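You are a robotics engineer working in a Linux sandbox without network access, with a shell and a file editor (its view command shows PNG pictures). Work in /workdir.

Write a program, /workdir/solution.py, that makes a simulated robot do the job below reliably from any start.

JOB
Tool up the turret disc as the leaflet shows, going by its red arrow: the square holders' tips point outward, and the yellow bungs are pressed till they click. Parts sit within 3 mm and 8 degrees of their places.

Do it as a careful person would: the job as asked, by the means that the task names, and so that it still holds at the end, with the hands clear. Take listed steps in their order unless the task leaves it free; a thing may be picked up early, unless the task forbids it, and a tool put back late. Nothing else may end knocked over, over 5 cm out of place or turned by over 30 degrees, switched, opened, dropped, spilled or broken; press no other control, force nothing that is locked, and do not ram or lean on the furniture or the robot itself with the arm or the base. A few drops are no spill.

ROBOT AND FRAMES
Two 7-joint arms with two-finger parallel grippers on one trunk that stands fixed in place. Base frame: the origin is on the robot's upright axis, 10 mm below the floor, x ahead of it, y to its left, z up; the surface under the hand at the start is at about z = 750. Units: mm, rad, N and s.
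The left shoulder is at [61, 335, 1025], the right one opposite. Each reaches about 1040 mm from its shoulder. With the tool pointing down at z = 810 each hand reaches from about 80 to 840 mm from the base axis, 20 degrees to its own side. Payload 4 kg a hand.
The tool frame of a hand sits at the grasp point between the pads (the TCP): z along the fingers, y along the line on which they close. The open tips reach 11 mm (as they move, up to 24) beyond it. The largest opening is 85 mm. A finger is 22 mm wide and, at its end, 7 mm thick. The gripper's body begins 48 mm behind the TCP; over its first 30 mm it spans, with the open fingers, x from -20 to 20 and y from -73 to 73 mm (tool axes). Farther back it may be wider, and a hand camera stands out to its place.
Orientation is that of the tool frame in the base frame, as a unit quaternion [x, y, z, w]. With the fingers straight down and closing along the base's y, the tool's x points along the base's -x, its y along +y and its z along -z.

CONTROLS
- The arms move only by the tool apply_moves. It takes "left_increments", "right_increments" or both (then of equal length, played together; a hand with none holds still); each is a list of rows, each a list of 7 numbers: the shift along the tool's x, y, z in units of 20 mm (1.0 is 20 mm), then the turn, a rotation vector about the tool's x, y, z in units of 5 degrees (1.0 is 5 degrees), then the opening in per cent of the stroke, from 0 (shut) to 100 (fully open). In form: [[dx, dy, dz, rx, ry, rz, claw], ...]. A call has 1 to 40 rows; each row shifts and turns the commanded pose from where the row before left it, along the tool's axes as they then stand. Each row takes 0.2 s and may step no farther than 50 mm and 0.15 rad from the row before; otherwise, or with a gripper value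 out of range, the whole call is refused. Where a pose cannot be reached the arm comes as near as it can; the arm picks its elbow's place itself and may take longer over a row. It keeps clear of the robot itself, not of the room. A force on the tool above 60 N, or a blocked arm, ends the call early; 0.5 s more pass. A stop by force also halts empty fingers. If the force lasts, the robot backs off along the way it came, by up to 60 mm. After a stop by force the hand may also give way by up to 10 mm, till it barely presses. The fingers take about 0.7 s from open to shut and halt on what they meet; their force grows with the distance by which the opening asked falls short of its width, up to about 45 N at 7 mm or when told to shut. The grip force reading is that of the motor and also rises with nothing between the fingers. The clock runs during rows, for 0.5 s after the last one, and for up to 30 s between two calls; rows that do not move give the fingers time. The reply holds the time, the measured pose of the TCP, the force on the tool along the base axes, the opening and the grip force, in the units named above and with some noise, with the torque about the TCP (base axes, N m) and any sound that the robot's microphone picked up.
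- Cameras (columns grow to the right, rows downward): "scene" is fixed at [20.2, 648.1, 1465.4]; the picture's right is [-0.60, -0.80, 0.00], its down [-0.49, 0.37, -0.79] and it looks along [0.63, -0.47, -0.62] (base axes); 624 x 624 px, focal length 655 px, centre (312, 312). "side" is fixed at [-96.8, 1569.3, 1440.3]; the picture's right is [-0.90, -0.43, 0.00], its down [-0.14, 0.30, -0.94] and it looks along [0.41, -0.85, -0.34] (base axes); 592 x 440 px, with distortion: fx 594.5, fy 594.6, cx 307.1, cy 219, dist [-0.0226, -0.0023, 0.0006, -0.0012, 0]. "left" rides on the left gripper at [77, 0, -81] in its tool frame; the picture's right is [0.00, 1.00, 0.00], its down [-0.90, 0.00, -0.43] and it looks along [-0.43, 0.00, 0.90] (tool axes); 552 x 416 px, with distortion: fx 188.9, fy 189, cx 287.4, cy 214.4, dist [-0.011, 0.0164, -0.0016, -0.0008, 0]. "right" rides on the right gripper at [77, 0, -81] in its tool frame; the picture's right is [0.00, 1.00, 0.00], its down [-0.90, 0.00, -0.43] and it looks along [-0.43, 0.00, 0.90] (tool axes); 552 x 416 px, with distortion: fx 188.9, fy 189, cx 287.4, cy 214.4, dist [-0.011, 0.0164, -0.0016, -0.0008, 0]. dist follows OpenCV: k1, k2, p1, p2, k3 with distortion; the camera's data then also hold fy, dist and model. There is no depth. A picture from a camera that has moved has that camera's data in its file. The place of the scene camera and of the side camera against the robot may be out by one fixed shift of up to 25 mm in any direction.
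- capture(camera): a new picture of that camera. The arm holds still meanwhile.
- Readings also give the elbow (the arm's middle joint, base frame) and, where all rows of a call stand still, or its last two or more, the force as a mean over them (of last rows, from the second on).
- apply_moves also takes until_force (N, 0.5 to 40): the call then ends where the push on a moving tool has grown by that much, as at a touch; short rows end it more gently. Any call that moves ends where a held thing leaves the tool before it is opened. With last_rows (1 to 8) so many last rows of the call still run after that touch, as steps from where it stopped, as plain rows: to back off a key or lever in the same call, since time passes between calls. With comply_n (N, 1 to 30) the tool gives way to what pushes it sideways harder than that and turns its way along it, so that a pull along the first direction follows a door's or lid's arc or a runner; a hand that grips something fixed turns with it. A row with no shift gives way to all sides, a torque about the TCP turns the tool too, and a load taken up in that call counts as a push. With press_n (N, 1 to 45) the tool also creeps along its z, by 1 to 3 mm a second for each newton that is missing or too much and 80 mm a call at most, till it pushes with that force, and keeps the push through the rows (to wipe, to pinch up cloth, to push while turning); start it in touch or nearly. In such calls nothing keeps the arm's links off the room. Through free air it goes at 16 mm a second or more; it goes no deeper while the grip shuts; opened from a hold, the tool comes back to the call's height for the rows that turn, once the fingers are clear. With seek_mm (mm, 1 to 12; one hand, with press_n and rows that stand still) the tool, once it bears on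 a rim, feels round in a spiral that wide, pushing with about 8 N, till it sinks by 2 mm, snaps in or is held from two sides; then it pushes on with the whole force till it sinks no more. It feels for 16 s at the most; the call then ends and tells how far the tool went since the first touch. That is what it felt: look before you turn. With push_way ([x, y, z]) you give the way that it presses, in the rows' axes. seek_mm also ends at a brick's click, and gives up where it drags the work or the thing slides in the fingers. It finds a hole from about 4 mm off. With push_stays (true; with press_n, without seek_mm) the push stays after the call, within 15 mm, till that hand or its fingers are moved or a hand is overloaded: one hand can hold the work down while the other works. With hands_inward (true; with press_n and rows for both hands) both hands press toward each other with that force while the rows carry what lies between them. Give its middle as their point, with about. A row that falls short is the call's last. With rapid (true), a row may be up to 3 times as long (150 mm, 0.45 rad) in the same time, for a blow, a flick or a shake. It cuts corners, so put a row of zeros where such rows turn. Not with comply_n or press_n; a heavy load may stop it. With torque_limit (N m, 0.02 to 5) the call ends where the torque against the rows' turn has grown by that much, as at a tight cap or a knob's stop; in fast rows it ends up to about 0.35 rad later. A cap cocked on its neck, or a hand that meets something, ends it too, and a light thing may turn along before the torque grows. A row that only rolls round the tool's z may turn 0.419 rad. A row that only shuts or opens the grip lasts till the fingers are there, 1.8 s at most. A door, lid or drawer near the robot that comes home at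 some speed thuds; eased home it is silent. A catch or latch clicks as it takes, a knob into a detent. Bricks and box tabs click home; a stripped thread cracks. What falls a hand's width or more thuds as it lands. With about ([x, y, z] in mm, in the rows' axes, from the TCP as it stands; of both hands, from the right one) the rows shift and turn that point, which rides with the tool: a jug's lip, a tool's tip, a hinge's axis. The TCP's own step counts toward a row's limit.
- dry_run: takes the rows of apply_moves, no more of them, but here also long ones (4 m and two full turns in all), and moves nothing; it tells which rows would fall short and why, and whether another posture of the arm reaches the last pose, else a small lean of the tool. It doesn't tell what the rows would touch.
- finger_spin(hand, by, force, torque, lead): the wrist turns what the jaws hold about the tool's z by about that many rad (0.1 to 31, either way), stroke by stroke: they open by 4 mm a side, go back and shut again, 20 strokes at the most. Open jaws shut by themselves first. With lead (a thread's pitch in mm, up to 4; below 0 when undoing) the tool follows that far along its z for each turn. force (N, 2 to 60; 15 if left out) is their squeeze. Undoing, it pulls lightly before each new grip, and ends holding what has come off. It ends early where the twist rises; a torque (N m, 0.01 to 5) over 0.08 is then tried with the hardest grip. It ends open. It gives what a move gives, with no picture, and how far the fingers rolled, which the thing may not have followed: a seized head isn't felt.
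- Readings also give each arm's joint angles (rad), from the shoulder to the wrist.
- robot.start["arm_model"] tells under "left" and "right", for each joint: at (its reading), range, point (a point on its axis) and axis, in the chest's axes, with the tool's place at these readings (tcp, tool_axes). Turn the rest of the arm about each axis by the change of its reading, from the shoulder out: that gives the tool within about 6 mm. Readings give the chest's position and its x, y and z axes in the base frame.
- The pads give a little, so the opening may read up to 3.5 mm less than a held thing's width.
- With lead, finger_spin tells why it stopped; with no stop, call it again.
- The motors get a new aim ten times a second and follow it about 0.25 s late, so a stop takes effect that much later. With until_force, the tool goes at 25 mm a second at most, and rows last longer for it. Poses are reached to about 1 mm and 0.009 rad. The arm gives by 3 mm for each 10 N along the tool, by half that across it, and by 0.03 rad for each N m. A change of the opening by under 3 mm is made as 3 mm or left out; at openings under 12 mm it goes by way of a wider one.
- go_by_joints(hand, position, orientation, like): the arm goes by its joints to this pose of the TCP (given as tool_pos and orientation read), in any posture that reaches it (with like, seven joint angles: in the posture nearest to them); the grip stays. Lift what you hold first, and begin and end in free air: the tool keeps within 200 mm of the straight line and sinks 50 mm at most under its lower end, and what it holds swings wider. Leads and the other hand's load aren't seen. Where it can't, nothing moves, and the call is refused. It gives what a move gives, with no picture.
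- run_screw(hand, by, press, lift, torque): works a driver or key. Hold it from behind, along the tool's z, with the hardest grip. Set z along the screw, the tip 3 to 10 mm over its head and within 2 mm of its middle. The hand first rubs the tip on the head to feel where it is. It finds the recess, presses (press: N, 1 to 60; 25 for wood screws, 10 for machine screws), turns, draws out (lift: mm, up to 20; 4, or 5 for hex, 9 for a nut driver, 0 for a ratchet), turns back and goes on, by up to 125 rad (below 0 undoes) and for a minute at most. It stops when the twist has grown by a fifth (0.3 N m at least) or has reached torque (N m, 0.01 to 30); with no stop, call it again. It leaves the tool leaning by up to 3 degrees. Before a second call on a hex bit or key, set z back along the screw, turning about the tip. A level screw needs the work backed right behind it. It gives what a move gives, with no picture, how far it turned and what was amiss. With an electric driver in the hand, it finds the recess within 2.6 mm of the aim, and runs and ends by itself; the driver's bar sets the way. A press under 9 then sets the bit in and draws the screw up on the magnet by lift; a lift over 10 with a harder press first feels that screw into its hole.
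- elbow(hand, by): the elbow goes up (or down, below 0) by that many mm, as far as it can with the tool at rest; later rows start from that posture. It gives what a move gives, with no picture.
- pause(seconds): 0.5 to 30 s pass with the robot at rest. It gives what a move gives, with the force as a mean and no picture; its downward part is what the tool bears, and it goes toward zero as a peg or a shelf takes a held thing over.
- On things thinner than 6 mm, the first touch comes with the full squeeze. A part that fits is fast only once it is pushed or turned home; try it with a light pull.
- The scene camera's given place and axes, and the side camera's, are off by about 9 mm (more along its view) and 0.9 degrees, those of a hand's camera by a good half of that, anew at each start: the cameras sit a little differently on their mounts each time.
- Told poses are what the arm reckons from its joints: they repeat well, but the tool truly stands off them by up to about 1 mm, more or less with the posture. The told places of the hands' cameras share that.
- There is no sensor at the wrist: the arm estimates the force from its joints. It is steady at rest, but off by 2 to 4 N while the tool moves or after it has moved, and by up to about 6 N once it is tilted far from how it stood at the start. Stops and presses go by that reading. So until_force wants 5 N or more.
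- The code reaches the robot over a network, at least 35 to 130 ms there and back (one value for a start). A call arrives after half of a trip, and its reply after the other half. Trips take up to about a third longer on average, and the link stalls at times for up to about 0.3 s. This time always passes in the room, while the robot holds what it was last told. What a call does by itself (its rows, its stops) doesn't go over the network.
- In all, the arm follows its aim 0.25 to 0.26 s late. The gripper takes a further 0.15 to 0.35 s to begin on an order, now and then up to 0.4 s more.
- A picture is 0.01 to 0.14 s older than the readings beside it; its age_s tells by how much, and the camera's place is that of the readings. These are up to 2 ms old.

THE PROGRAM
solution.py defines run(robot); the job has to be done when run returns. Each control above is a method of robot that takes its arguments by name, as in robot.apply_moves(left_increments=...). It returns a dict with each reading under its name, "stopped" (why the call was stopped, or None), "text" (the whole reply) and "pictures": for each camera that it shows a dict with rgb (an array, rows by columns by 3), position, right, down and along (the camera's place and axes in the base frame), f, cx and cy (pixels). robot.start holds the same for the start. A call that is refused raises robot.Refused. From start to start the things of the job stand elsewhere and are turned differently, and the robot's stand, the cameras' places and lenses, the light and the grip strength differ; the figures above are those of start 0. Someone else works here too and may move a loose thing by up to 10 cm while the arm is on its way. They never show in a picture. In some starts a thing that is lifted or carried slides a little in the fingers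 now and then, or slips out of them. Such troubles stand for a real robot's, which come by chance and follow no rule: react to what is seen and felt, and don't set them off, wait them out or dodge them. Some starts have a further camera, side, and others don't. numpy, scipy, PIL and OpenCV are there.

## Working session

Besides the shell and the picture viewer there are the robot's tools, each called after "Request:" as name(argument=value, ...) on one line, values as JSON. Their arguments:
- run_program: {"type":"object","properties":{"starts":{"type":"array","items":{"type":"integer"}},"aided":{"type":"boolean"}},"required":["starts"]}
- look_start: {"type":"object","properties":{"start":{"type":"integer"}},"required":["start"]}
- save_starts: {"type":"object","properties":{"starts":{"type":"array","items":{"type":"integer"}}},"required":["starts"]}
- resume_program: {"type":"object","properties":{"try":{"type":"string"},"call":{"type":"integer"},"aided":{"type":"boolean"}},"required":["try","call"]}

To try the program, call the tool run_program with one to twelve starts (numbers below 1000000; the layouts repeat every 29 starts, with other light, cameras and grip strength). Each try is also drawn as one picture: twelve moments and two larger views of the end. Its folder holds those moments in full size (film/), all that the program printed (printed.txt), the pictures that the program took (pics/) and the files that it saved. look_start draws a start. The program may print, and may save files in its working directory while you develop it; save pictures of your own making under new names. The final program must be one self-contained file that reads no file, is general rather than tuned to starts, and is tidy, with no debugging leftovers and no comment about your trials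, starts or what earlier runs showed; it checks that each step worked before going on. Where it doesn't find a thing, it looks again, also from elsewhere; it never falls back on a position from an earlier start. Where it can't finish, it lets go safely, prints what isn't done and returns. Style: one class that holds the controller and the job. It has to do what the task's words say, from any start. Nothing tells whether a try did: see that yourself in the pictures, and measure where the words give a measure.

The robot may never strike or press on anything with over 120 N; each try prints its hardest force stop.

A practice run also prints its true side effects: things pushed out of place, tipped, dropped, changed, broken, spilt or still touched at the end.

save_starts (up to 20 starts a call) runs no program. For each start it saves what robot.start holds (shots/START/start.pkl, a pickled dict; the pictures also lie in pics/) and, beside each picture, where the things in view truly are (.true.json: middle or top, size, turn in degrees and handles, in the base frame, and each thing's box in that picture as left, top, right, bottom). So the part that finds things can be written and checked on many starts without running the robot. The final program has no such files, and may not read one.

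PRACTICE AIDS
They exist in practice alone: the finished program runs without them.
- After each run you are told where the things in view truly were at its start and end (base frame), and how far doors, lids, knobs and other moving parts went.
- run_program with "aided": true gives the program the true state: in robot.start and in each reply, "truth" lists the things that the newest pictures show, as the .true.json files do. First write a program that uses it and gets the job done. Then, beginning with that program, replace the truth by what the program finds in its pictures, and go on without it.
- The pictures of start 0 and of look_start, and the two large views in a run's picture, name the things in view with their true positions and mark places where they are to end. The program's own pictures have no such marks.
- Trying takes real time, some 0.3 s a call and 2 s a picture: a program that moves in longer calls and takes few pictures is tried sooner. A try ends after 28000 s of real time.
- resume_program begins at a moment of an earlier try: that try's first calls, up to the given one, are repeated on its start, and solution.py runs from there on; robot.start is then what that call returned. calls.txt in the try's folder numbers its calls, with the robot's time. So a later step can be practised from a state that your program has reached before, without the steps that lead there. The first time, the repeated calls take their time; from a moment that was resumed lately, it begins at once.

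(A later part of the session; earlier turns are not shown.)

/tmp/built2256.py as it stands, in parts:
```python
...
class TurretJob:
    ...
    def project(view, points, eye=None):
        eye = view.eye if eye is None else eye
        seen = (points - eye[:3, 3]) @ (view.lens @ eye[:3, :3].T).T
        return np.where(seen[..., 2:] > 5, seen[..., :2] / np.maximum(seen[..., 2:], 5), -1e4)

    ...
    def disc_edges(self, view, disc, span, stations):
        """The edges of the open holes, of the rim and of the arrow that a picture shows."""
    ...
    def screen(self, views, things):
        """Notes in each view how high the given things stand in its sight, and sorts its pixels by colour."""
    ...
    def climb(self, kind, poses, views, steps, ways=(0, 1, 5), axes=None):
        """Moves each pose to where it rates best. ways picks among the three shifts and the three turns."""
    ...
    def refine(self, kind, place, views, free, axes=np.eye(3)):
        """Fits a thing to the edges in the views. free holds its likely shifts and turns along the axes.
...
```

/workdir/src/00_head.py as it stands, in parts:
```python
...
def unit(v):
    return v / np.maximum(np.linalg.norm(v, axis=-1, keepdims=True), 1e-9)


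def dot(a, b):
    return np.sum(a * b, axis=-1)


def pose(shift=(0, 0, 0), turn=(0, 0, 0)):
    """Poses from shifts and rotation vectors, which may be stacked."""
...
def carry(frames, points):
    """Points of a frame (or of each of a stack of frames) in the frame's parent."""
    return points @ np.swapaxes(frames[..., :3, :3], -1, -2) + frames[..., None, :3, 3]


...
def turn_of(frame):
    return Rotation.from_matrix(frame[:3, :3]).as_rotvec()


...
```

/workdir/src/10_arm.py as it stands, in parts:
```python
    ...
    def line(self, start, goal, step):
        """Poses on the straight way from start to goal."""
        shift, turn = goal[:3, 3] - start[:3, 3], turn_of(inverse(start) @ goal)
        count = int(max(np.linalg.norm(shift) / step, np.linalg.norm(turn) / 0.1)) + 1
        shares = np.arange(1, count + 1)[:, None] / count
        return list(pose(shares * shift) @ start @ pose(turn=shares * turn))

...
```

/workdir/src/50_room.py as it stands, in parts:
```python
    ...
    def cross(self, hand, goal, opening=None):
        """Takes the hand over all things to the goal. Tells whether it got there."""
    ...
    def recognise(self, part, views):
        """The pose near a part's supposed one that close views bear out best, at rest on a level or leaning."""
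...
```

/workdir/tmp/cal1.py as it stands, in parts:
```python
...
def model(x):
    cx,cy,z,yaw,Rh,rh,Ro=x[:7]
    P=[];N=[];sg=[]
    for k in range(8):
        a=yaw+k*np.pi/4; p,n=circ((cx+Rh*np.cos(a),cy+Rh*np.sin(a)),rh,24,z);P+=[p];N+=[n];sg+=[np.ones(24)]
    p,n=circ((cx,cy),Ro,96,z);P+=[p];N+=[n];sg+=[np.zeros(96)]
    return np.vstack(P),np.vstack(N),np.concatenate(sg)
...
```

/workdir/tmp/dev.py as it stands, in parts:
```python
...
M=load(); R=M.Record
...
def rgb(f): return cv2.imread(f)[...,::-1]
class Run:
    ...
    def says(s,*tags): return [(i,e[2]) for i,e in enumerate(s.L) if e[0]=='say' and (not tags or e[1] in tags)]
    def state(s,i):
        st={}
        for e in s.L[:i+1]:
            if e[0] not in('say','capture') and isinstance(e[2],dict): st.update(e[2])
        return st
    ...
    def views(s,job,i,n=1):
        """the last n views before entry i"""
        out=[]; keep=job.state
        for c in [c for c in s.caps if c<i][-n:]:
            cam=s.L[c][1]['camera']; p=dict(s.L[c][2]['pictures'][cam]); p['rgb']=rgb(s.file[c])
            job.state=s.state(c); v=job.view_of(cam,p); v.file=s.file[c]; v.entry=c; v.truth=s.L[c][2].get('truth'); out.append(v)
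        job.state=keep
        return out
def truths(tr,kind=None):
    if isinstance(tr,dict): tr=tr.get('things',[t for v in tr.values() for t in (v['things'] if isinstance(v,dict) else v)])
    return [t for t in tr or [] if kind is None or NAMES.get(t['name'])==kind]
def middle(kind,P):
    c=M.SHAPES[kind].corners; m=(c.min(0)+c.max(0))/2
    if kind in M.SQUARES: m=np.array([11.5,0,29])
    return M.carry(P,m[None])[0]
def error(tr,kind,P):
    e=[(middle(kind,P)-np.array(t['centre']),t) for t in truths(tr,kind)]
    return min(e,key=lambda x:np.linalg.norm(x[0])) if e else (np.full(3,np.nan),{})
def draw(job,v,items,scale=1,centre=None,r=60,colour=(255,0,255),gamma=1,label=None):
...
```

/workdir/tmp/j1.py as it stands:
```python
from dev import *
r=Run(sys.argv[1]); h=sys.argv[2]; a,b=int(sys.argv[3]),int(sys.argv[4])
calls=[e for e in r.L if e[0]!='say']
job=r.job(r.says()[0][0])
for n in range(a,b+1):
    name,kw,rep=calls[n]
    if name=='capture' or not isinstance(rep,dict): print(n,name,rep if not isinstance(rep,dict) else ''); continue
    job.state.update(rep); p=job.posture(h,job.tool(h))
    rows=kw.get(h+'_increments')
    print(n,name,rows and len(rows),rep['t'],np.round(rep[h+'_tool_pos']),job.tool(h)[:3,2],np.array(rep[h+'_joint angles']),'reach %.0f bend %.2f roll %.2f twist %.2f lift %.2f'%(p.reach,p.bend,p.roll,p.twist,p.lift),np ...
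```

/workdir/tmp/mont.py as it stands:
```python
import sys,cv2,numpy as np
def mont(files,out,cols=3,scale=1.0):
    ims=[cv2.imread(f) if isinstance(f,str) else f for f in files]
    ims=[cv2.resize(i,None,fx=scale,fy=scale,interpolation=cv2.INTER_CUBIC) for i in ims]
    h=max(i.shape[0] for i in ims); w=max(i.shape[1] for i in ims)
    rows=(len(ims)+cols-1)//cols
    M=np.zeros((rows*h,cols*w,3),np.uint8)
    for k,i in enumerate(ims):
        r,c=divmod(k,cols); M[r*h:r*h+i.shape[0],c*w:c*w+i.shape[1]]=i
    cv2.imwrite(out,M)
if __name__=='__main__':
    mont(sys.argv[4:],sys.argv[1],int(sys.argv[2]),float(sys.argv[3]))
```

```bash
cd /workdir && grep -n -A8 "station=8" runs/016_start8/notes.txt | head -24 | cut -c1-200; grep -B6 -A2 noplan runs/016_start8/notes.txt | cut -c1-200; grep -B7 -A2 '!top' runs/016_start9/notes.txt | cut -c1-200; grep -B5 -A2 '!seek' runs/016_start12/notes.txt | cut -c1-200; cd tmp; python j1.py 016_start12 right 0 5; cat v1.py
```

```text
19:plan t=202 c92 kind=bung station=8 hand=right cost=0.81 tilts=0.0 0.0 0.0 0.0
20-sight t=205 c94 kind=bung score=0.69 match=0.33 shift=-0.4 1.2
21-inspect t=224 c102 views=4 loose=1 kind=bung score=0.85 match=0.56 tilt=180.00
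22-plan t=224 c102 kind=bung station=None hand=right cost=7.11 tilts=180.0 116.9 45.0 18.1
23-sight t=239 c105 kind=bung score=0.37 match=0.16 shift=0.2 -0.2
24-inspect t=264 c113 views=4 loose=1 kind=bung score=0.85 match=0.65 tilt=180.00
25-plan t=264 c113 kind=bung station=None hand=right cost=7.11 tilts=180.0 116.9 45.0 18.1
26-sight t=270 c115 kind=bung score=0.68 match=0.29 shift=-0.1 -0.1
27-inspect t=295 c123 views=4 loose=1 kind=bung score=0.86 match=0.66 tilt=180.00
sight t=855 c341 kind=sleeve score=0.72 match=0.59 shift=0.1 1.3
grip t=860 c344 width=27.00 want=26.60
hold t=865 c347 kind=sleeve score=0.74 match=0.52 shift=-0.0 -0.1 turn=0.000
taker t=865 c347 kind=round holder score=0.29 match=0.55 shift=0.1 0.1
in t=870 c349 off=-0.3 0.0 -0.8 clicked=False
seated t=874 c352 kind=sleeve score=0.74 match=0.58 shift=0.0 0.2 -1.6 home=True
!noplan t=874 c352 kind=sleeve parts=1
plan t=874 c352 kind=drill station=2 hand=right cost=0.33 tilts=0.0 0.0 0.0 0.0
sight t=882 c354 kind=drill score=0.61 match=0.53 shift=0.1 0.1
sight t=149 c64 kind=bung score=0.81 match=0.86 shift=-0.4 -0.4
grip t=154 c67 width=16.10 want=15.60
hold t=159 c70 kind=bung score=0.73 match=0.71 shift=-0.0 -0.8 turn=-0.000
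taker t=159 c70 kind=station score=0.83 match=0.78 shift=-0.0 -0.2
in t=163 c72 off=0.8 0.1 6.1 clicked=False
press t=176 c78 off=1.0 -0.2 1.4 clicked=False force=-2.2 -0.3 46.1 stop=
seated t=181 c81 kind=bung score=0.83 match=0.78 shift=0.0 -0.0 0.1 home=False
!top t=191 c86 kind=bung off=-2.6 -0.3 0.5 clicked=True
seated t=194 c88 kind=bung score=0.79 match=0.74 shift=0.0 -0.0 -0.5 home=True
plan t=194 c88 kind=bung station=6 hand=right cost=0.81 tilts=0.0 0.0 0.0 0.0
grip t=368 c159 width=36.00 want=35.20
wide t=375 c162 kind=round holder old=0.54 new=0.77
hold t=375 c162 kind=round holder score=0.49 match=0.77 shift=1.1 3.7 turn=-0.057
taker t=375 c162 kind=station score=0.000 match=0.000 shift=0.0 0.0
in t=379 c164 off=-0.3 -0.4 29.7 clicked=False
!seek t=383 c165 kind=round holder off=1.2 0.1 4.9 clicked=False stop=): it sank and bears again, or is held fro
press t=385 c166 off=1.4 0.1 4.6 clicked=False force=-0.1 0.4 15.1 stop=
seated t=390 c169 kind=round holder score=0.48 match=0.83 shift=0.2 0.1 -0.3 home=False
0 start None 0.0 [ 414. -353. 1122.] [ 0.  0. -1.] [ 1.96 -0.54  1.37  1.54  0.54  1.7   2.59] reach 539 bend 1.53 roll 0.00 twist 3.08 lift 1.48 [0. 0. 0.] 
1 apply_moves None 8.8 [ 414. -353. 1122.] [ 0.  0. -1.] [ 1.96 -0.54  1.37  1.54  0.54  1.7   2.59] reach 539 bend 1.53 roll 0.00 twist 3.08 lift 1.48 [ 1. -1.  1.] 
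2 apply_moves None 13.9 [ 414. -353. 1122.] [ 0.  0. -1.] [ 1.97 -0.54  1.37  1.54  0.54  1.7   2.59] reach 539 bend 1.53 roll 0.00 twist 3.08 lift 1.48 [ 0. -0. -0.] 
3 apply_moves 40 18.9 [ 459. -274. 1085.] [ 0.04  0.01 -1.  ] [ 2.52 -1.05  1.    1.54  1.02  2.05  3.06] reach 537 bend 1.39 roll 0.00 twist 2.15 lift 1.38 [ 1.  1. -1.] 
4 go_by_joints None 34.8 [ 458. -274. 1086.] [ 0.04  0.01 -1.  ] [ 0.01  0.19 -0.15  1.52  0.03  1.39 -2.18] reach 538 bend 1.39 roll 0.00 twist 2.16 lift 1.38 [0. 0. 1.] 
5 capture 
from dev import *
ims=[]
r=Run(sys.argv[1])
for i,kw in r.says(*sys.argv[2].split(',')):
    if len(sys.argv)>3 and kw['kind'][:4] not in sys.argv[3]: continue
    job=r.job(i); v=r.views(job,i)[0]
    P=kw['place'] if 'place' in kw else v.tool@kw['new']
    ims.append(draw(job,v,[(kw['kind'],P)],2.5,middle(kw['kind'],P),64,gamma=0.7,label=kw['line'][:16]+' %.2f'%kw['score']))
mont(ims[:15],'/workdir/tmp/a.png',5,1)
```

```bash
cd /workdir && ls runs/016_start8/film; cd tmp; python - <<'EOF'
from dev import *
r=Run('016_start8'); ims=[]
s=[(i,kw) for i,kw in r.says('sight') if kw['kind']=='bung']
for i,kw in s[1:4]:
    job=r.job(i); v=r.views(job,i)[0]; ims.append(draw(job,v,[('bung',kw['place'])],1))
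f=sorted(glob.glob(r.d+'/film/*'))[-3]; ims.append(cv2.resize(cv2.imread(f),(552,416)))
mont(ims,'a.png',2,1)
EOF
```

```text
00_0s.png
01_35s.png
02_72s.png
03_99s.png
04_151s.png
05_190s.png
06_290s.png
07_373s.png
08_529s.png
09_657s.png
10_860s.png
11_933s.png
```

View /workdir/tmp/a.png

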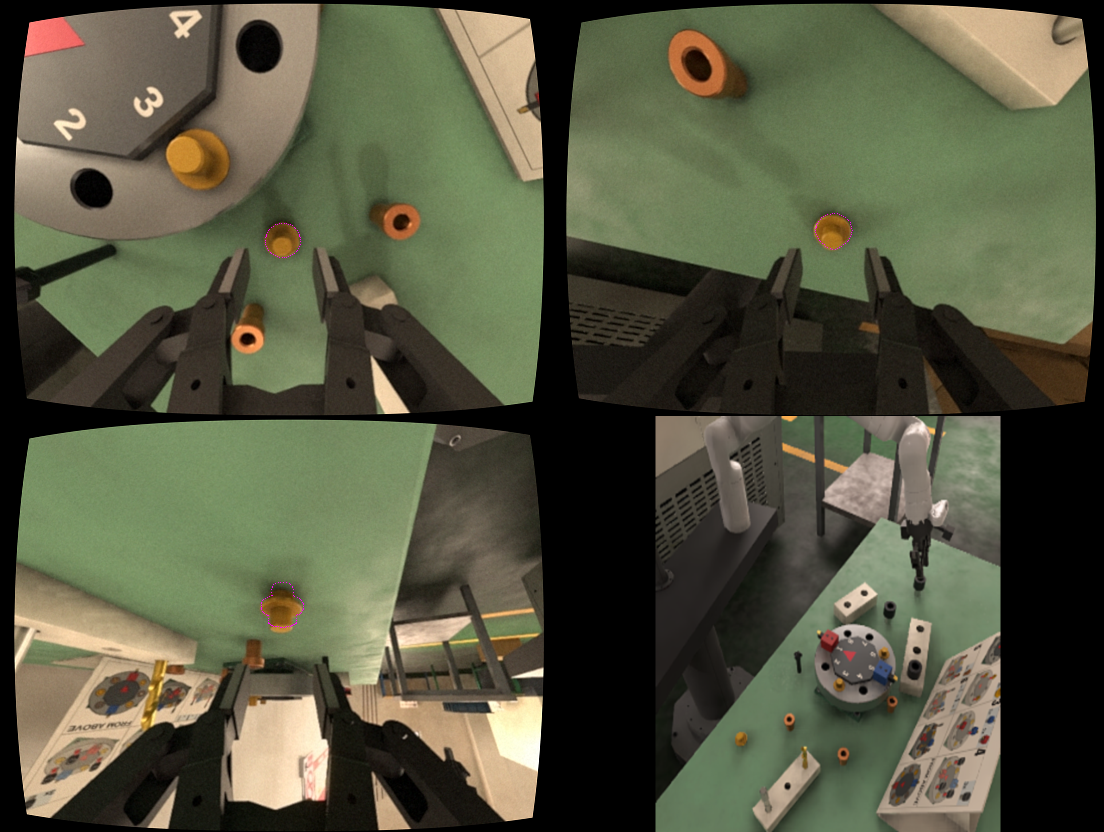

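```bash
cd /workdir/tmp; python - <<'EOF'
from dev import *
r=Run('016_start8'); ims=[]
s=[(i,kw) for i,kw in r.says('sight') if kw['kind']=='bung']
print([t for t in truths(r.L[0][2]['truth'],'bung')])
for i,kw in s[1:5]:
    job=r.job(i); v=r.views(job,i)[0]; ims.append(draw(job,v,[('bung',kw['place'])],4,middle('bung',kw['place']),35))
    print(error(v.truth,'bung',kw['place']))
i,kw=r.says('inspect')[0]; job=r.job(i); P=kw['loose'][0].pose
for v in r.views(job,i,4): ims.append(draw(job,v,[('bung',P)],4,middle('bung',P),35))
mont(ims,'a.png',4,1)
EOF
```

```text
[{'name': 'station bung', 'centre': [493.0, -206.0, 748.0], 'size': [30.0, 30.0, 27.0], 'yaw': -1.0, 'tilt': 0, 'foot_top_z': [734.0, 761.0]}, {'name': 'station bung', 'centre': [623.0, -238.0, 748.0], 'size': [30.0, 30.0, 27.0], 'yaw': 127.0, 'tilt': 0, 'foot_top_z': [734.0, 761.0]}, {'name': 'station bung', 'centre': [446.0, -338.0, 748.0], 'size': [30.0, 30.0, 27.0], 'yaw': 147.0, 'tilt': 0, 'foot_top_z': [734.0, 761.0]}]
(array([-3.56,  2.49, -1.95]), {'name': 'station bung', 'centre': [623.0, -238.0, 748.0], 'size': [30.0, 30.0, 27.0], 'yaw': 127.0, 'tilt': 0, 'foot_top_z': [734.0, 761.0]})
(array([-3.9 ,  2.56, -1.95]), {'name': 'station bung', 'centre': [446.0, -338.0, 748.0], 'size': [30.0, 30.0, 27.0], 'yaw': 147.0, 'tilt': 0, 'foot_top_z': [734.0, 761.0]})
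(array([-3.02,  3.41, -1.96]), {'name': 'station bung', 'centre': [446.0, -338.0, 748.0], 'size': [30.0, 30.0, 27.0], 'yaw': 147.0, 'tilt': 0, 'foot_top_z': [734.0, 761.0]})
(array([-3.12,  3.34, -1.96]), {'name': 'station bung', 'centre': [446.0, -338.0, 748.0], 'size': [30.0, 30.0, 27.0], 'yaw': 147.0, 'tilt': 0, 'foot_top_z': [734.0, 761.0]})
```

View /workdir/tmp/a.png

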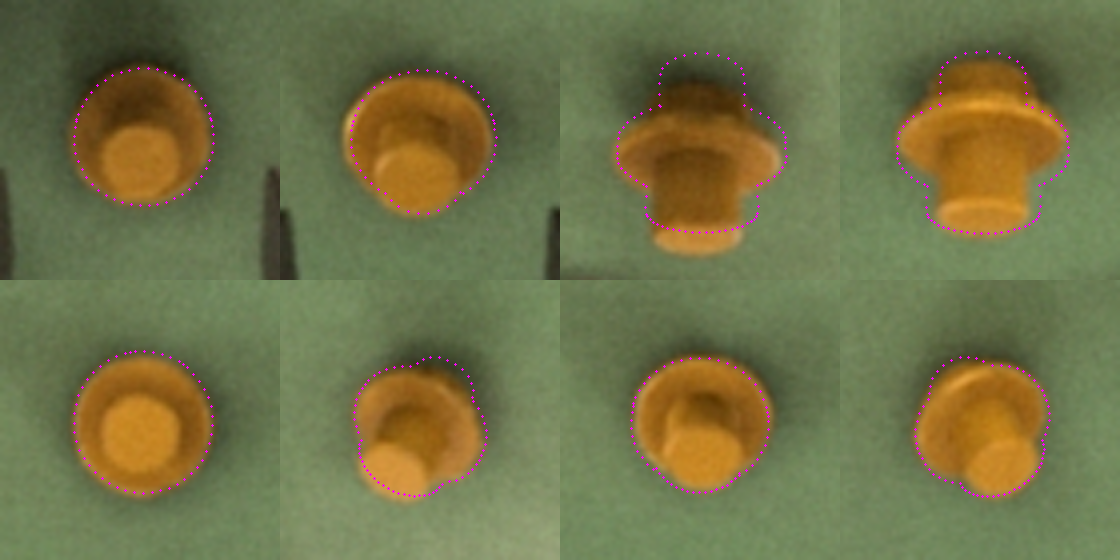

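```bash
cd /workdir/tmp; grep cal ../runs/016_start8/notes.txt; python - <<'EOF'
from dev import *
r=Run('016_start8')
for i,kw in r.says('cal'): print(kw['hand'],kw['disc'][:3,3],kw['mount'][:3,3],M.turn_of(kw['mount'])*57)
print([t for t in truths(r.L[0][2]['truth']) if 'turret' in t['name']])
i,kw=r.says('inspect')[0]; job=r.job(i); vs=r.views(job,i,4)
old=job.refine
def ref(k,p,v,f,*a):
    o=old(k,p,v,f,*a); print(f[2],middle(k,p),middle(k,o.pose),'%.2f %.2f tilt %.0f'%(o.score,o.match,np.degrees(np.arccos(o.pose[2,2].clip(-1,1))))); return o
job.refine=ref; print(job.bench)
job.recognise(kw['part'],vs)
for i,kw in r.says('sight'):
    v=r.views(r.job(i),i)[0]; print(kw['kind'],v.camera,error(v.truth,kw['kind'],kw['place'])[0],'%.2f'%kw['match'])
EOF
```

```text
cal t=55 c19 hand=right n=7 count=1077 miss=0.42
cal t=90 c34 hand=left n=7 count=1134 miss=0.20
right [657.69 -89.24 798.55] [ 1.64 -1.73  2.31] [0.79 0.67 0.49]
left [661.02 -89.26 800.28] [ 3.05 -3.23 10.18] [0.1  0.   0.05]
[]
732.5477258931674
0.3 [ 442.48 -336.6   746.05] [ 441.8  -334.69  746.09] 0.77 0.44 tilt 0
0.3 [ 442.08 -334.23  746.05] [ 441.69 -334.62  746.09] 0.78 0.45 tilt 0
0.3 [ 443.06 -334.41  746.05] [ 442.8  -334.4   746.04] 0.85 0.56 tilt 180
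0.3 [ 443.56 -334.06  747.47] [ 443.42 -333.57  747.5 ] 0.70 0.33 tilt 62
0.3 [ 441.75 -335.43  745.7 ] [ 441.14 -335.52  745.75] 0.70 0.34 tilt 117
3.0 [ 442.94 -335.    748.6 ] [ 442.83 -334.57  749.64] 0.84 0.60 tilt 3
3.0 [ 442.79 -334.72  748.02] [ 442.8  -334.61  749.31] 0.85 0.64 tilt 2
3.0 [ 443.15 -334.49  745.25] [ 442.75 -334.61  745.71] 0.85 0.63 tilt 176
3.0 [ 443.41 -334.98  748.49] [ 442.82 -334.5   749.64] 0.84 0.61 tilt 4
3.0 [ 441.85 -335.48  747.18] [ 441.36 -335.37  747.54] 0.72 0.36 tilt 119
bung right [-4.23  1.44 -1.95] 0.74
bung right [-3.56  2.49 -1.95] 0.70
bung right [-3.9   2.56 -1.95] 0.33
bung right [-3.02  3.41 -1.96] 0.16
bung right [-3.12  3.34 -1.96] 0.29
bung right [-2.8   3.37 -1.97] 0.27
bung right [-2.28  3.41 -1.95] 0.30
bung right [-2.14  3.26 -1.97] 0.28
bung right [-2.09  3.53 -1.99] 0.35
bung right [-2.3   3.57 -1.93] 0.31
bung right [-2.06  3.29 -1.94] 0.28
bung right [-2.48  3.24 -1.96] 0.29
bung right [-1.96  3.14 -1.96] 0.27
bung right [-2.55  3.22 -1.96] 0.20
blue holder right [-1.44 -1.48 -1.45] 0.70
red holder left [-0.73  1.58 -1.45] 0.69
round holder left [-0.97  0.06 -1.43] 0.88
round holder right [-2.17  0.33 -1.43] 0.73
round holder right [-3.87  0.95 -1.43] 0.71
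round holder right [-3.12  1.76 -3.02] 0.85
sleeve right [-3.09  2.21 -1.4 ] 0.76
sleeve right [-3.73  1.49 -1.4 ] 0.59
drill right [-3.33  2.45 -1.45] 0.53
countersink right [-3.83  0.4  -1.45] 0.57
```

```bash
cd /workdir/tmp; grep -h "^cal" ../runs/01[26]*/notes.txt | awk '{print $4,$5,$7}' | tr '\n' ';'; cat > c1.py <<'EOF'
from dev import *
r=Run(sys.argv[1]); i,kw=r.says('cal')[int(sys.argv[2])]; job=r.job(i); job.mount[kw['hand']]=kw['mount']; vs=r.views(job,i,kw['n']); ims=[]
for v in vs:
    pts,px,ac=job.disc_edges(v,kw['disc'],3,range(1,9)); e=M.dot(job.project(v,M.carry(kw['disc'],pts))-px,ac)
    rad=np.linalg.norm(pts[:,:2],axis=1)
    print(v.entry,r.L[v.entry][2]['pictures'][v.camera].get('age_s'),[('%.2f %.2f'%(np.median(e[m]),np.median(np.abs(e[m])))) for m in (rad>100,(rad>60)&(rad<100),rad<60)])
    im=cv2.resize(np.uint8(v.rgb[...,::-1]),None,fx=1,fy=1)
    for p,a,x in zip(px,ac,e): cv2.line(im,tuple(np.int32(p*16)),tuple(np.int32((p+a*x*8)*16)),(255,0,255),1,cv2.LINE_AA,4)
    ims.append(im)
mont(ims[:6],'a.png',3,1)
EOF
python c1.py 016_start8 0
```

```text
hand=left n=7 miss=0.19;hand=right n=7 miss=0.36;hand=right n=7 miss=0.25;hand=left n=7 miss=0.31;hand=right n=7 miss=0.32;hand=left n=7 miss=0.33;hand=right n=7 miss=0.18;hand=right n=7 miss=0.19;hand=left n=7 miss=0.21;hand=left n=7 miss=0.20;hand=right n=7 miss=0.21;hand=left n=7 miss=0.32;hand=right n=7 miss=0.35;hand=right n=7 miss=0.23;hand=left n=7 miss=0.26;hand=right n=7 miss=0.21;hand=left n=7 miss=0.32;hand=right n=7 miss=0.24;hand=right n=7 miss=0.42;hand=left n=7 miss=0.20;hand=right n=7 miss=0.23;hand=left n=7 miss=0.38;7 0.023 ['-0.57 0.57', '0.38 0.70', '0.19 0.60']
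9 0.02 ['-0.95 0.95', '0.12 0.41', '-2.15 2.15']
11 0.036 ['0.02 0.22', '0.21 0.52', '-0.38 0.38']
13 0.028 ['-0.61 0.67', '0.09 0.51', '-1.09 1.09']
15 0.044 ['-0.60 0.60', '0.05 0.35', '-0.27 0.43']
17 0.016 ['-0.12 0.38', '0.10 0.38', '-1.24 1.24']
19 0.043 ['-0.36 0.59', '-0.02 0.39', '-1.16 1.19']
```

View /workdir/tmp/a.png

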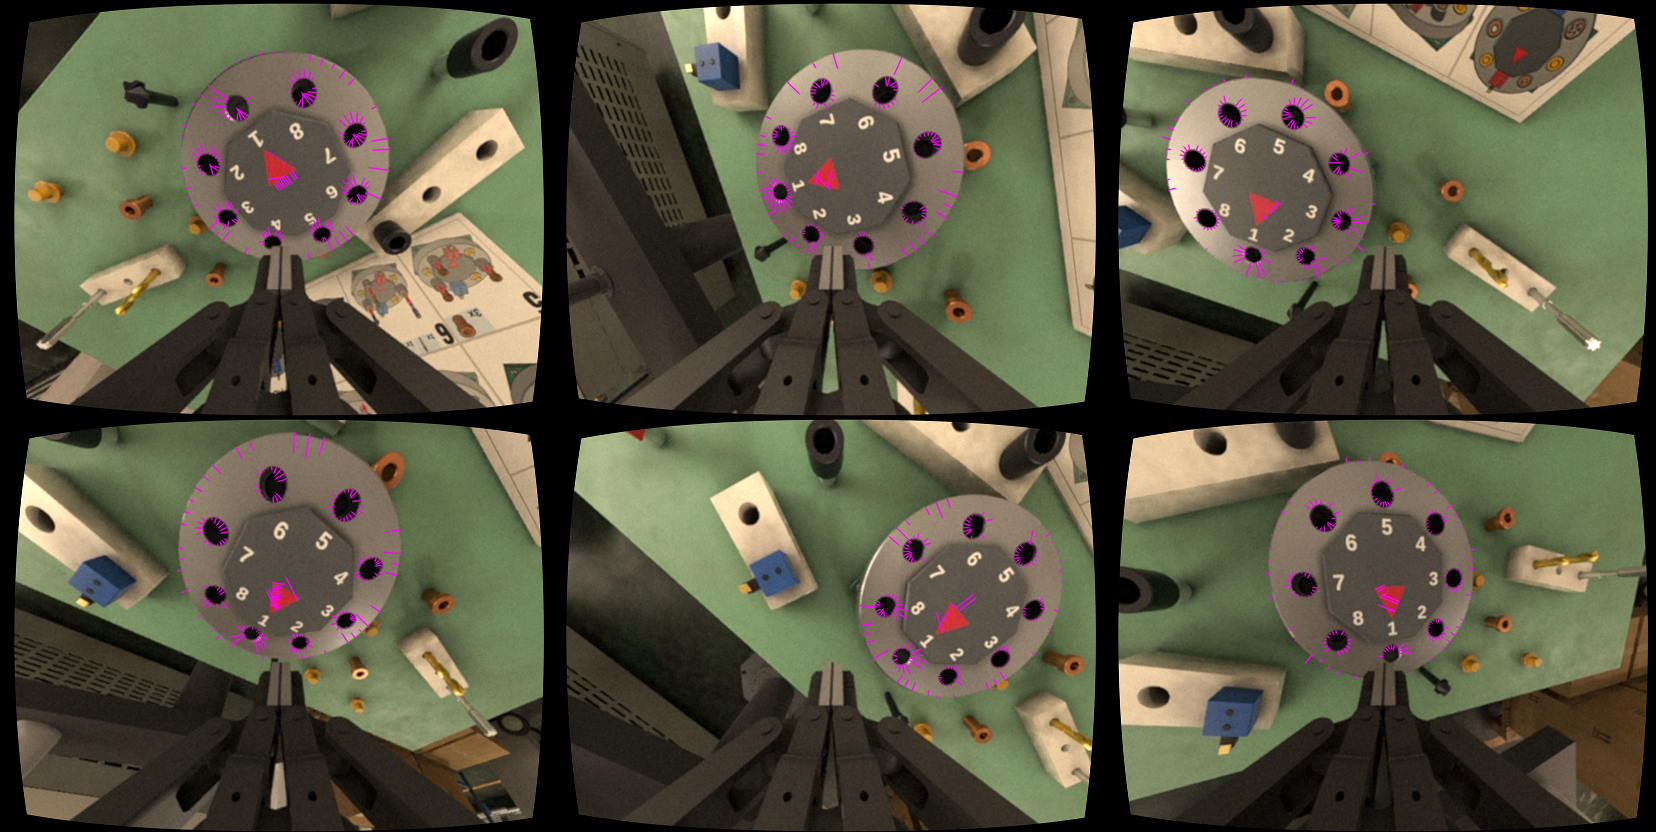

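```bash
cd /workdir/tmp; cat > c2.py <<'EOF'
from dev import *
from scipy.optimize import least_squares
def fk(model,q):
    T=np.eye(4); out=[]
    for at,p,a,v in zip(model['at'],model['point'],model['axis'],q):
        p=np.array(p);a=M.unit(np.array(a,float)); out.append((M.carry(T,p[None])[0],T[:3,:3]@a))
        T=T@M.pose(p,a*(v-at))@M.pose(-p)
    return out
for name,n in [a.split(':') for a in sys.argv[1:]]:
    r=Run(name); i,kw=r.says('cal')[int(n)]; job=r.job(i); h=kw['hand']; job.mount[h]=kw['mount']; vs=r.views(job,i,kw['n'])
    E=[job.disc_edges(v,kw['disc'],3,range(1,9)) for v in vs]; model=r.L[0][2]['arm_model'][h]
    J=[[(p+job.state['chest position'],a) for p,a in fk(model,r.state(v.entry)[h+'_joint angles'])] for v in vs]
    def res(x,mode):
        D=M.pose(x[:3])@kw['disc']@M.pose(turn=x[3]*0.01*M.UP); Mo=kw['mount']@M.pose(x[4:7],x[7:10]*0.01); o=[]; y=x[10:]
        for k,(v,(p,px,ac)) in enumerate(zip(vs,E)):
            eye=v.told@Mo; w=R(lens=v.lens.copy())
            if mode=='view': eye=eye@M.pose(y[6*k:6*k+3],0.005*y[6*k+3:6*k+6])
            if mode=='shift': eye=M.pose(y[3*k:3*k+3])@eye
            if mode=='joint':
                for (pt,a),d in zip(J[k],y): eye=M.pose(pt,a*d*0.002)@M.pose(-pt)@eye
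            q=job.project(w,M.carry(D,p),eye)
            if mode=='lens':
                u=(q-v.lens[:2,2])/v.lens[0,0]; q=q+y[:2]+u*(y[2]+y[3]*(u**2).sum(1,keepdims=True))
            o.append(M.dot(q-px,ac))
        return np.concatenate(o+[0.1*x])
    for mode,m in (('none',0),('lens',4),('joint',7),('shift',21),('view',42)):
        f=least_squares(res,np.zeros(10+m),args=(mode,),loss='soft_l1',f_scale=0.3,max_nfev=25)
        print(name,h,mode,'%.3f'%np.median(np.abs(f.fun[:-10-m])),f.x[:3],f.x[4:7],f.x[10:] if m<10 else '')
EOF
python c2.py 016_start8:0 016_start9:1 012_start0:1 016_start8:1
```

```text
016_start8 right none 0.479 [-0.   -0.01 -0.05] [ 0.03 -0.32  0.02] []
016_start8 right lens 0.446 [0.02 0.01 0.49] [-1.93 -0.5   4.08] [-2.16 -1.17 -4.15 -0.11]
016_start8 right joint 0.281 [ 2.17 -0.1   0.66] [ 1.5  -1.81  0.55] [ 1.77 -1.05  4.12 -0.62 -1.99 -0.8   0.96]
016_start8 right shift 0.319 [0.02 0.05 0.12] [ 1.15 -0.58 -0.02] 
016_start8 right view 0.269 [0.76 0.38 0.37] [ 1.39 -1.31 -0.45] 
016_start9 left none 0.399 [-0.08  0.01  0.02] [ 0.   -0.03 -0.03] []
016_start9 left lens 0.379 [-0.07 -0.01  0.24] [-0.25  0.79  2.02] [-0.31  0.8  -2.18 -0.13]
016_start9 left joint 0.322 [-1.11  3.46  1.57] [ 0.17  1.97 -1.67] [-1.36 -0.37 -1.74  0.56  1.33  2.75  0.59]
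016_start9 left shift 0.305 [-0.06  0.02  0.16] [-0.02  0.19  0.27] 
016_start9 left view 0.294 [-0.39  0.46  0.18] [0.01 0.38 0.17] 
012_start0 right none 0.380 [-0.04 -0.02  0.05] [-0.02 -0.05 -0.05] []
012_start0 right lens 0.365 [-0.02 -0.01  0.3 ] [0.04 0.42 1.05] [ 0.06  0.15 -1.32 -0.05]
012_start0 right joint 0.353 [-1.73 -0.85  1.53] [-0.14  1.   -1.  ] [-0.   -0.75 -0.22  1.   -0.26  1.18  0.19]
012_start0 right shift 0.326 [-0.02  0.01  0.13] [-0.02  0.1   0.17] 
012_start0 right view 0.318 [-0.37  0.34  0.39] [-0.15 -0.04 -0.09] 
016_start8 left none 0.251 [ 0.01  0.01 -0.09] [-0.05 -0.07  0.08] []
016_start8 left lens 0.255 [0.01 0.01 0.19] [-0.57  0.31  2.03] [-0.57 -0.21 -2.32  0.11]
016_start8 left joint 0.254 [-0.6   0.79 -0.18] [ 0.01  0.46 -0.29] [-0.4   0.45 -0.46 -0.14  0.26  0.93  0.41]
016_start8 left shift 0.252 [-0.01  0.02  0.06] [ 0.11 -0.04  0.08] 
016_start8 left view 0.257 [0.12 0.46 0.28] [-0.16 -0.22 -0.18] 
```

```bash
cd /workdir/tmp; cat > c3.py <<'EOF'
from dev import *
from scipy.optimize import least_squares
def fk(model,q):
    T=np.eye(4); out=[]
    for at,p,a,v in zip(model['at'],model['point'],model['axis'],q):
        p=np.array(p);a=M.unit(np.array(a,float)); out.append((M.carry(T,p[None])[0],T[:3,:3]@a))
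        T=T@M.pose(p,a*(v-at))@M.pose(-p)
    return out
def corr(J,y):
    P=np.array([j[0] for j in J]);A=np.array([j[1] for j in J])
    return M.pose(y@np.cross(P,A),y@A)
tot={}
for d in sorted(glob.glob('/workdir/runs/01[26]*')):
  r=Run(d)
  for i,kw in r.says('cal'):
    job=r.job(i); h=kw['hand']; job.mount[h]=kw['mount']; vs=r.views(job,i,kw['n'])
    E=[job.disc_edges(v,kw['disc'],3,range(1,9)) for v in vs]; model=r.L[0][2]['arm_model'][h]
    JJ=lambda v:[(p+job.state['chest position'],a) for p,a in fk(model,r.state(v.entry)[h+'_joint angles'])]
    J=[JJ(v) for v in vs]
    S=[]
    for j,k2 in r.says('sight'):
        if k2['start'][2,2]<0.99 or k2['kind'] in M.SQUARES or k2['score']<0.3: continue
        j2=r.job(j); v=r.views(j2,j)[0]
        e,t=error(v.truth,k2['kind'],k2['place'])
        if v.camera==h and np.linalg.norm(e)<8 and t.get('tilt',0)<2:
            j2.screen([v],j2.fixed); S.append((j2,v,k2,t,JJ(v)))
    if len(S)<4: continue
    def res(x,s):
        D=M.pose(x[:3]*10)@kw['disc']@M.pose(turn=x[3]*0.05*M.UP); Mo=M.pose(x[4:7]*4,x[7:10]*0.01); o=[]
        for k,(v,(p,px,ac)) in enumerate(zip(vs,E)):
            o.append(M.dot(job.project(v,M.carry(D,p),corr(J[k],x[10:]*s)@v.told@Mo)-px,ac))
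        res.D,res.Mo=D,Mo
        return np.concatenate(o+[0.3*x])
    line=''
    for s in (0,0.0005,0.001,0.003):
        f=least_squares(res,np.r_[0,0,0,0,kw['mount'][:3,3]/4,M.turn_of(kw['mount'])*100,np.zeros(7)],args=(s,),loss='soft_l1',f_scale=0.3,max_nfev=25); res(f.x,s); es=[]
        for j2,v,k2,t,Jv in S:
            v.eye=corr(Jv,f.x[10:]*s)@v.told@res.Mo; P=k2['place'].copy(); P[2,3]+=res.D[2,3]-j2.disc[2,3]
            P=j2.climb(k2['kind'],P[None],[v],(2,1,1),(0,1))[0]
            o=j2.refine(k2['kind'],P,[v],np.array([3,3,0,0,0,0])); es.append([*(middle(k2['kind'],o.pose)-t['centre']),*t['centre'][:2]])
        es=np.array(es); A=np.zeros((len(es),2,3)); A[:,0,0]=A[:,1,1]=1; A[:,0,2]=-es[:,4]; A[:,1,2]=es[:,3]
        c=np.linalg.lstsq(A.reshape(-1,3),es[:,:2].ravel(),rcond=None)[0]; rem=np.sqrt(((A@c-es[:,:2])**2).sum(1).mean())
        tot.setdefault(s,[]).append((rem,np.linalg.norm(es[:,:2].mean(0)),es[:,2].mean()))
        line+=' | %.2f %s %.2f'%(np.median(np.abs(f.fun[:-17])),es[:,:3].mean(0).round(1),rem)
    print(r.name,h,len(S),line,(f.x[10:]*s*1000).round(0))
for s in tot: print(s,np.mean(tot[s],axis=0),np.std(tot[s],axis=0))
EOF
python c3.py
```

```text
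012_start0 left 10  | 0.23 [ 0.6 -0.4 -0.5] 1.13 | 0.24 [-0.3 -0.2 -0.2] 0.81 | 0.24 [-0.4 -0.2 -0. ] 0.64 | 0.24 [-0.4 -0.3  0.2] 0.69 [ 0. -1. -0.  2.  0.  1.  1.]
012_start1 right 12  | 0.32 [ 0.8 -1.1  0.5] 0.73 | 0.27 [-0.5 -0.7  0. ] 0.51 | 0.27 [-0.5 -0.6 -0.1] 0.51 | 0.27 [-0.6 -0.8 -0.2] 0.55 [-1.  3. -1.  1.  1.  0. -1.]
012_start2 right 6  | 0.33 [ 0.2 -0.4 -0.8] 0.43 | 0.31 [-0.5 -0.1 -0.5] 0.56 | 0.31 [-0.6 -0.1 -0.4] 0.58 | 0.30 [-0.6  0.  -0.3] 0.57 [ 0. -4.  0.  5.  0. -2.  1.]
012_start3 left 8  | 0.34 [ 0.  -0.7 -0.6] 0.60 | 0.35 [-0.6 -0.8 -0.7] 0.68 | 0.35 [-0.7 -0.7 -0.9] 0.69 | 0.35 [-0.7 -0.5 -1.1] 0.68 [-0.  2. -0. -1.  0.  2.  1.]
012_start3 right 4  | 0.22 [ 0.8 -0.1 -0.4] 1.03 | 0.23 [-0.2 -0.3 -1.4] 1.15 | 0.23 [-0.3 -0.2 -1.5] 1.07 | 0.23 [-0.3 -0.3 -1.6] 1.16 [-0.  3. -1. -0.  1.  2. -2.]
012_start4 right 11  | 0.24 [ 0.5 -0.5 -0.3] 0.71 | 0.23 [-0.  -0.3 -0.1] 0.67 | 0.24 [-0.2 -0.3 -0.3] 0.70 | 0.24 [-0.3 -0.1 -0.5] 0.75 [ 0.  2. -1. -1.  0.  3.  2.]
012_start6 left 10  | 0.24 [ 0.9 -0.3 -0.6] 1.08 | 0.24 [ 0.3 -0.2 -0.2] 0.98 | 0.24 [ 0.2 -0.2 -0.2] 0.83 | 0.24 [ 0.3 -0.  -0.2] 1.05 [-0.  1. -0. -0.  0.  2. -3.]
016_start10 left 5  | 0.34 [0.  0.5 0.5] 0.42 | 0.32 [-0.7 -0.4 -0.4] 0.48 | 0.32 [-0.8 -0.4 -0.8] 0.49 | 0.32 [-0.8 -0.3 -1.1] 0.50 [-0.  4. -3. -2.  1.  1.  1.]
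016_start10 right 8  | 0.37 [ 0.7  0.3 -0.5] 0.97 | 0.36 [-0.1  0.3 -0.9] 1.03 | 0.37 [-0.2  0.3 -1. ] 1.06 | 0.36 [-0.3  0.4 -1.2] 1.10 [ 0.  2. -0. -0. -0.  1.  2.]
016_start12 right 10  | 0.28 [0.7 0.4 0.6] 0.60 | 0.25 [-0.1 -0.4  0.2] 0.52 | 0.25 [-0.2 -0.5 -0.2] 0.56 | 0.25 [-0.3 -0.5 -0.5] 0.59 [ 0.  3.  1. -1. -1.  2.  0.]
016_start5 right 10  | 0.26 [-0.   0.2 -0.6] 0.74 | 0.27 [-0.5  0.6 -1.3] 0.69 | 0.27 [-0.5  0.7 -1.6] 0.67 | 0.27 [-0.7  0.7 -1.8] 0.74 [-0.  3. -1. -1.  0.  1.  1.]
016_start7 right 12  | 0.31 [ 0.4 -0.5 -0.1] 0.68 | 0.31 [ 0.1  0.3 -0. ] 0.58 | 0.31 [ 0.1  0.3 -0. ] 0.61 | 0.31 [ 0.1  0.4 -0. ] 0.64 [ 0. -1. -1.  2.  0. -1.  0.]
016_start8 right 10  | 0.48 [-3.6  2.1 -1.8] 1.26 | 0.28 [-0.5 -1.3 -1.4] 0.61 | 0.28 [-0.4 -1.3 -1.2] 0.60 | 0.28 [-0.4 -1.  -1.1] 0.59 [ 1. -2.  8. -1. -4. -2.  0.]
016_start9 right 12  | 0.27 [ 0.1 -0.7 -1.3] 0.75 | 0.26 [-0.4  0.2 -0.9] 0.85 | 0.25 [-0.4  0.3 -0.8] 0.84 | 0.25 [-0.4  0.3 -0.7] 0.79 [-0. -2. -2.  3.  1. -1.  0.]
0 [ 0.79  0.96 -0.42] [0.25 0.92 0.64]
0.0005 [ 0.72  0.6  -0.54] [0.2  0.32 0.52]
0.001 [ 0.7   0.62 -0.65] [0.18 0.31 0.53]
0.003 [ 0.74  0.64 -0.73] [0.2  0.26 0.59]
```

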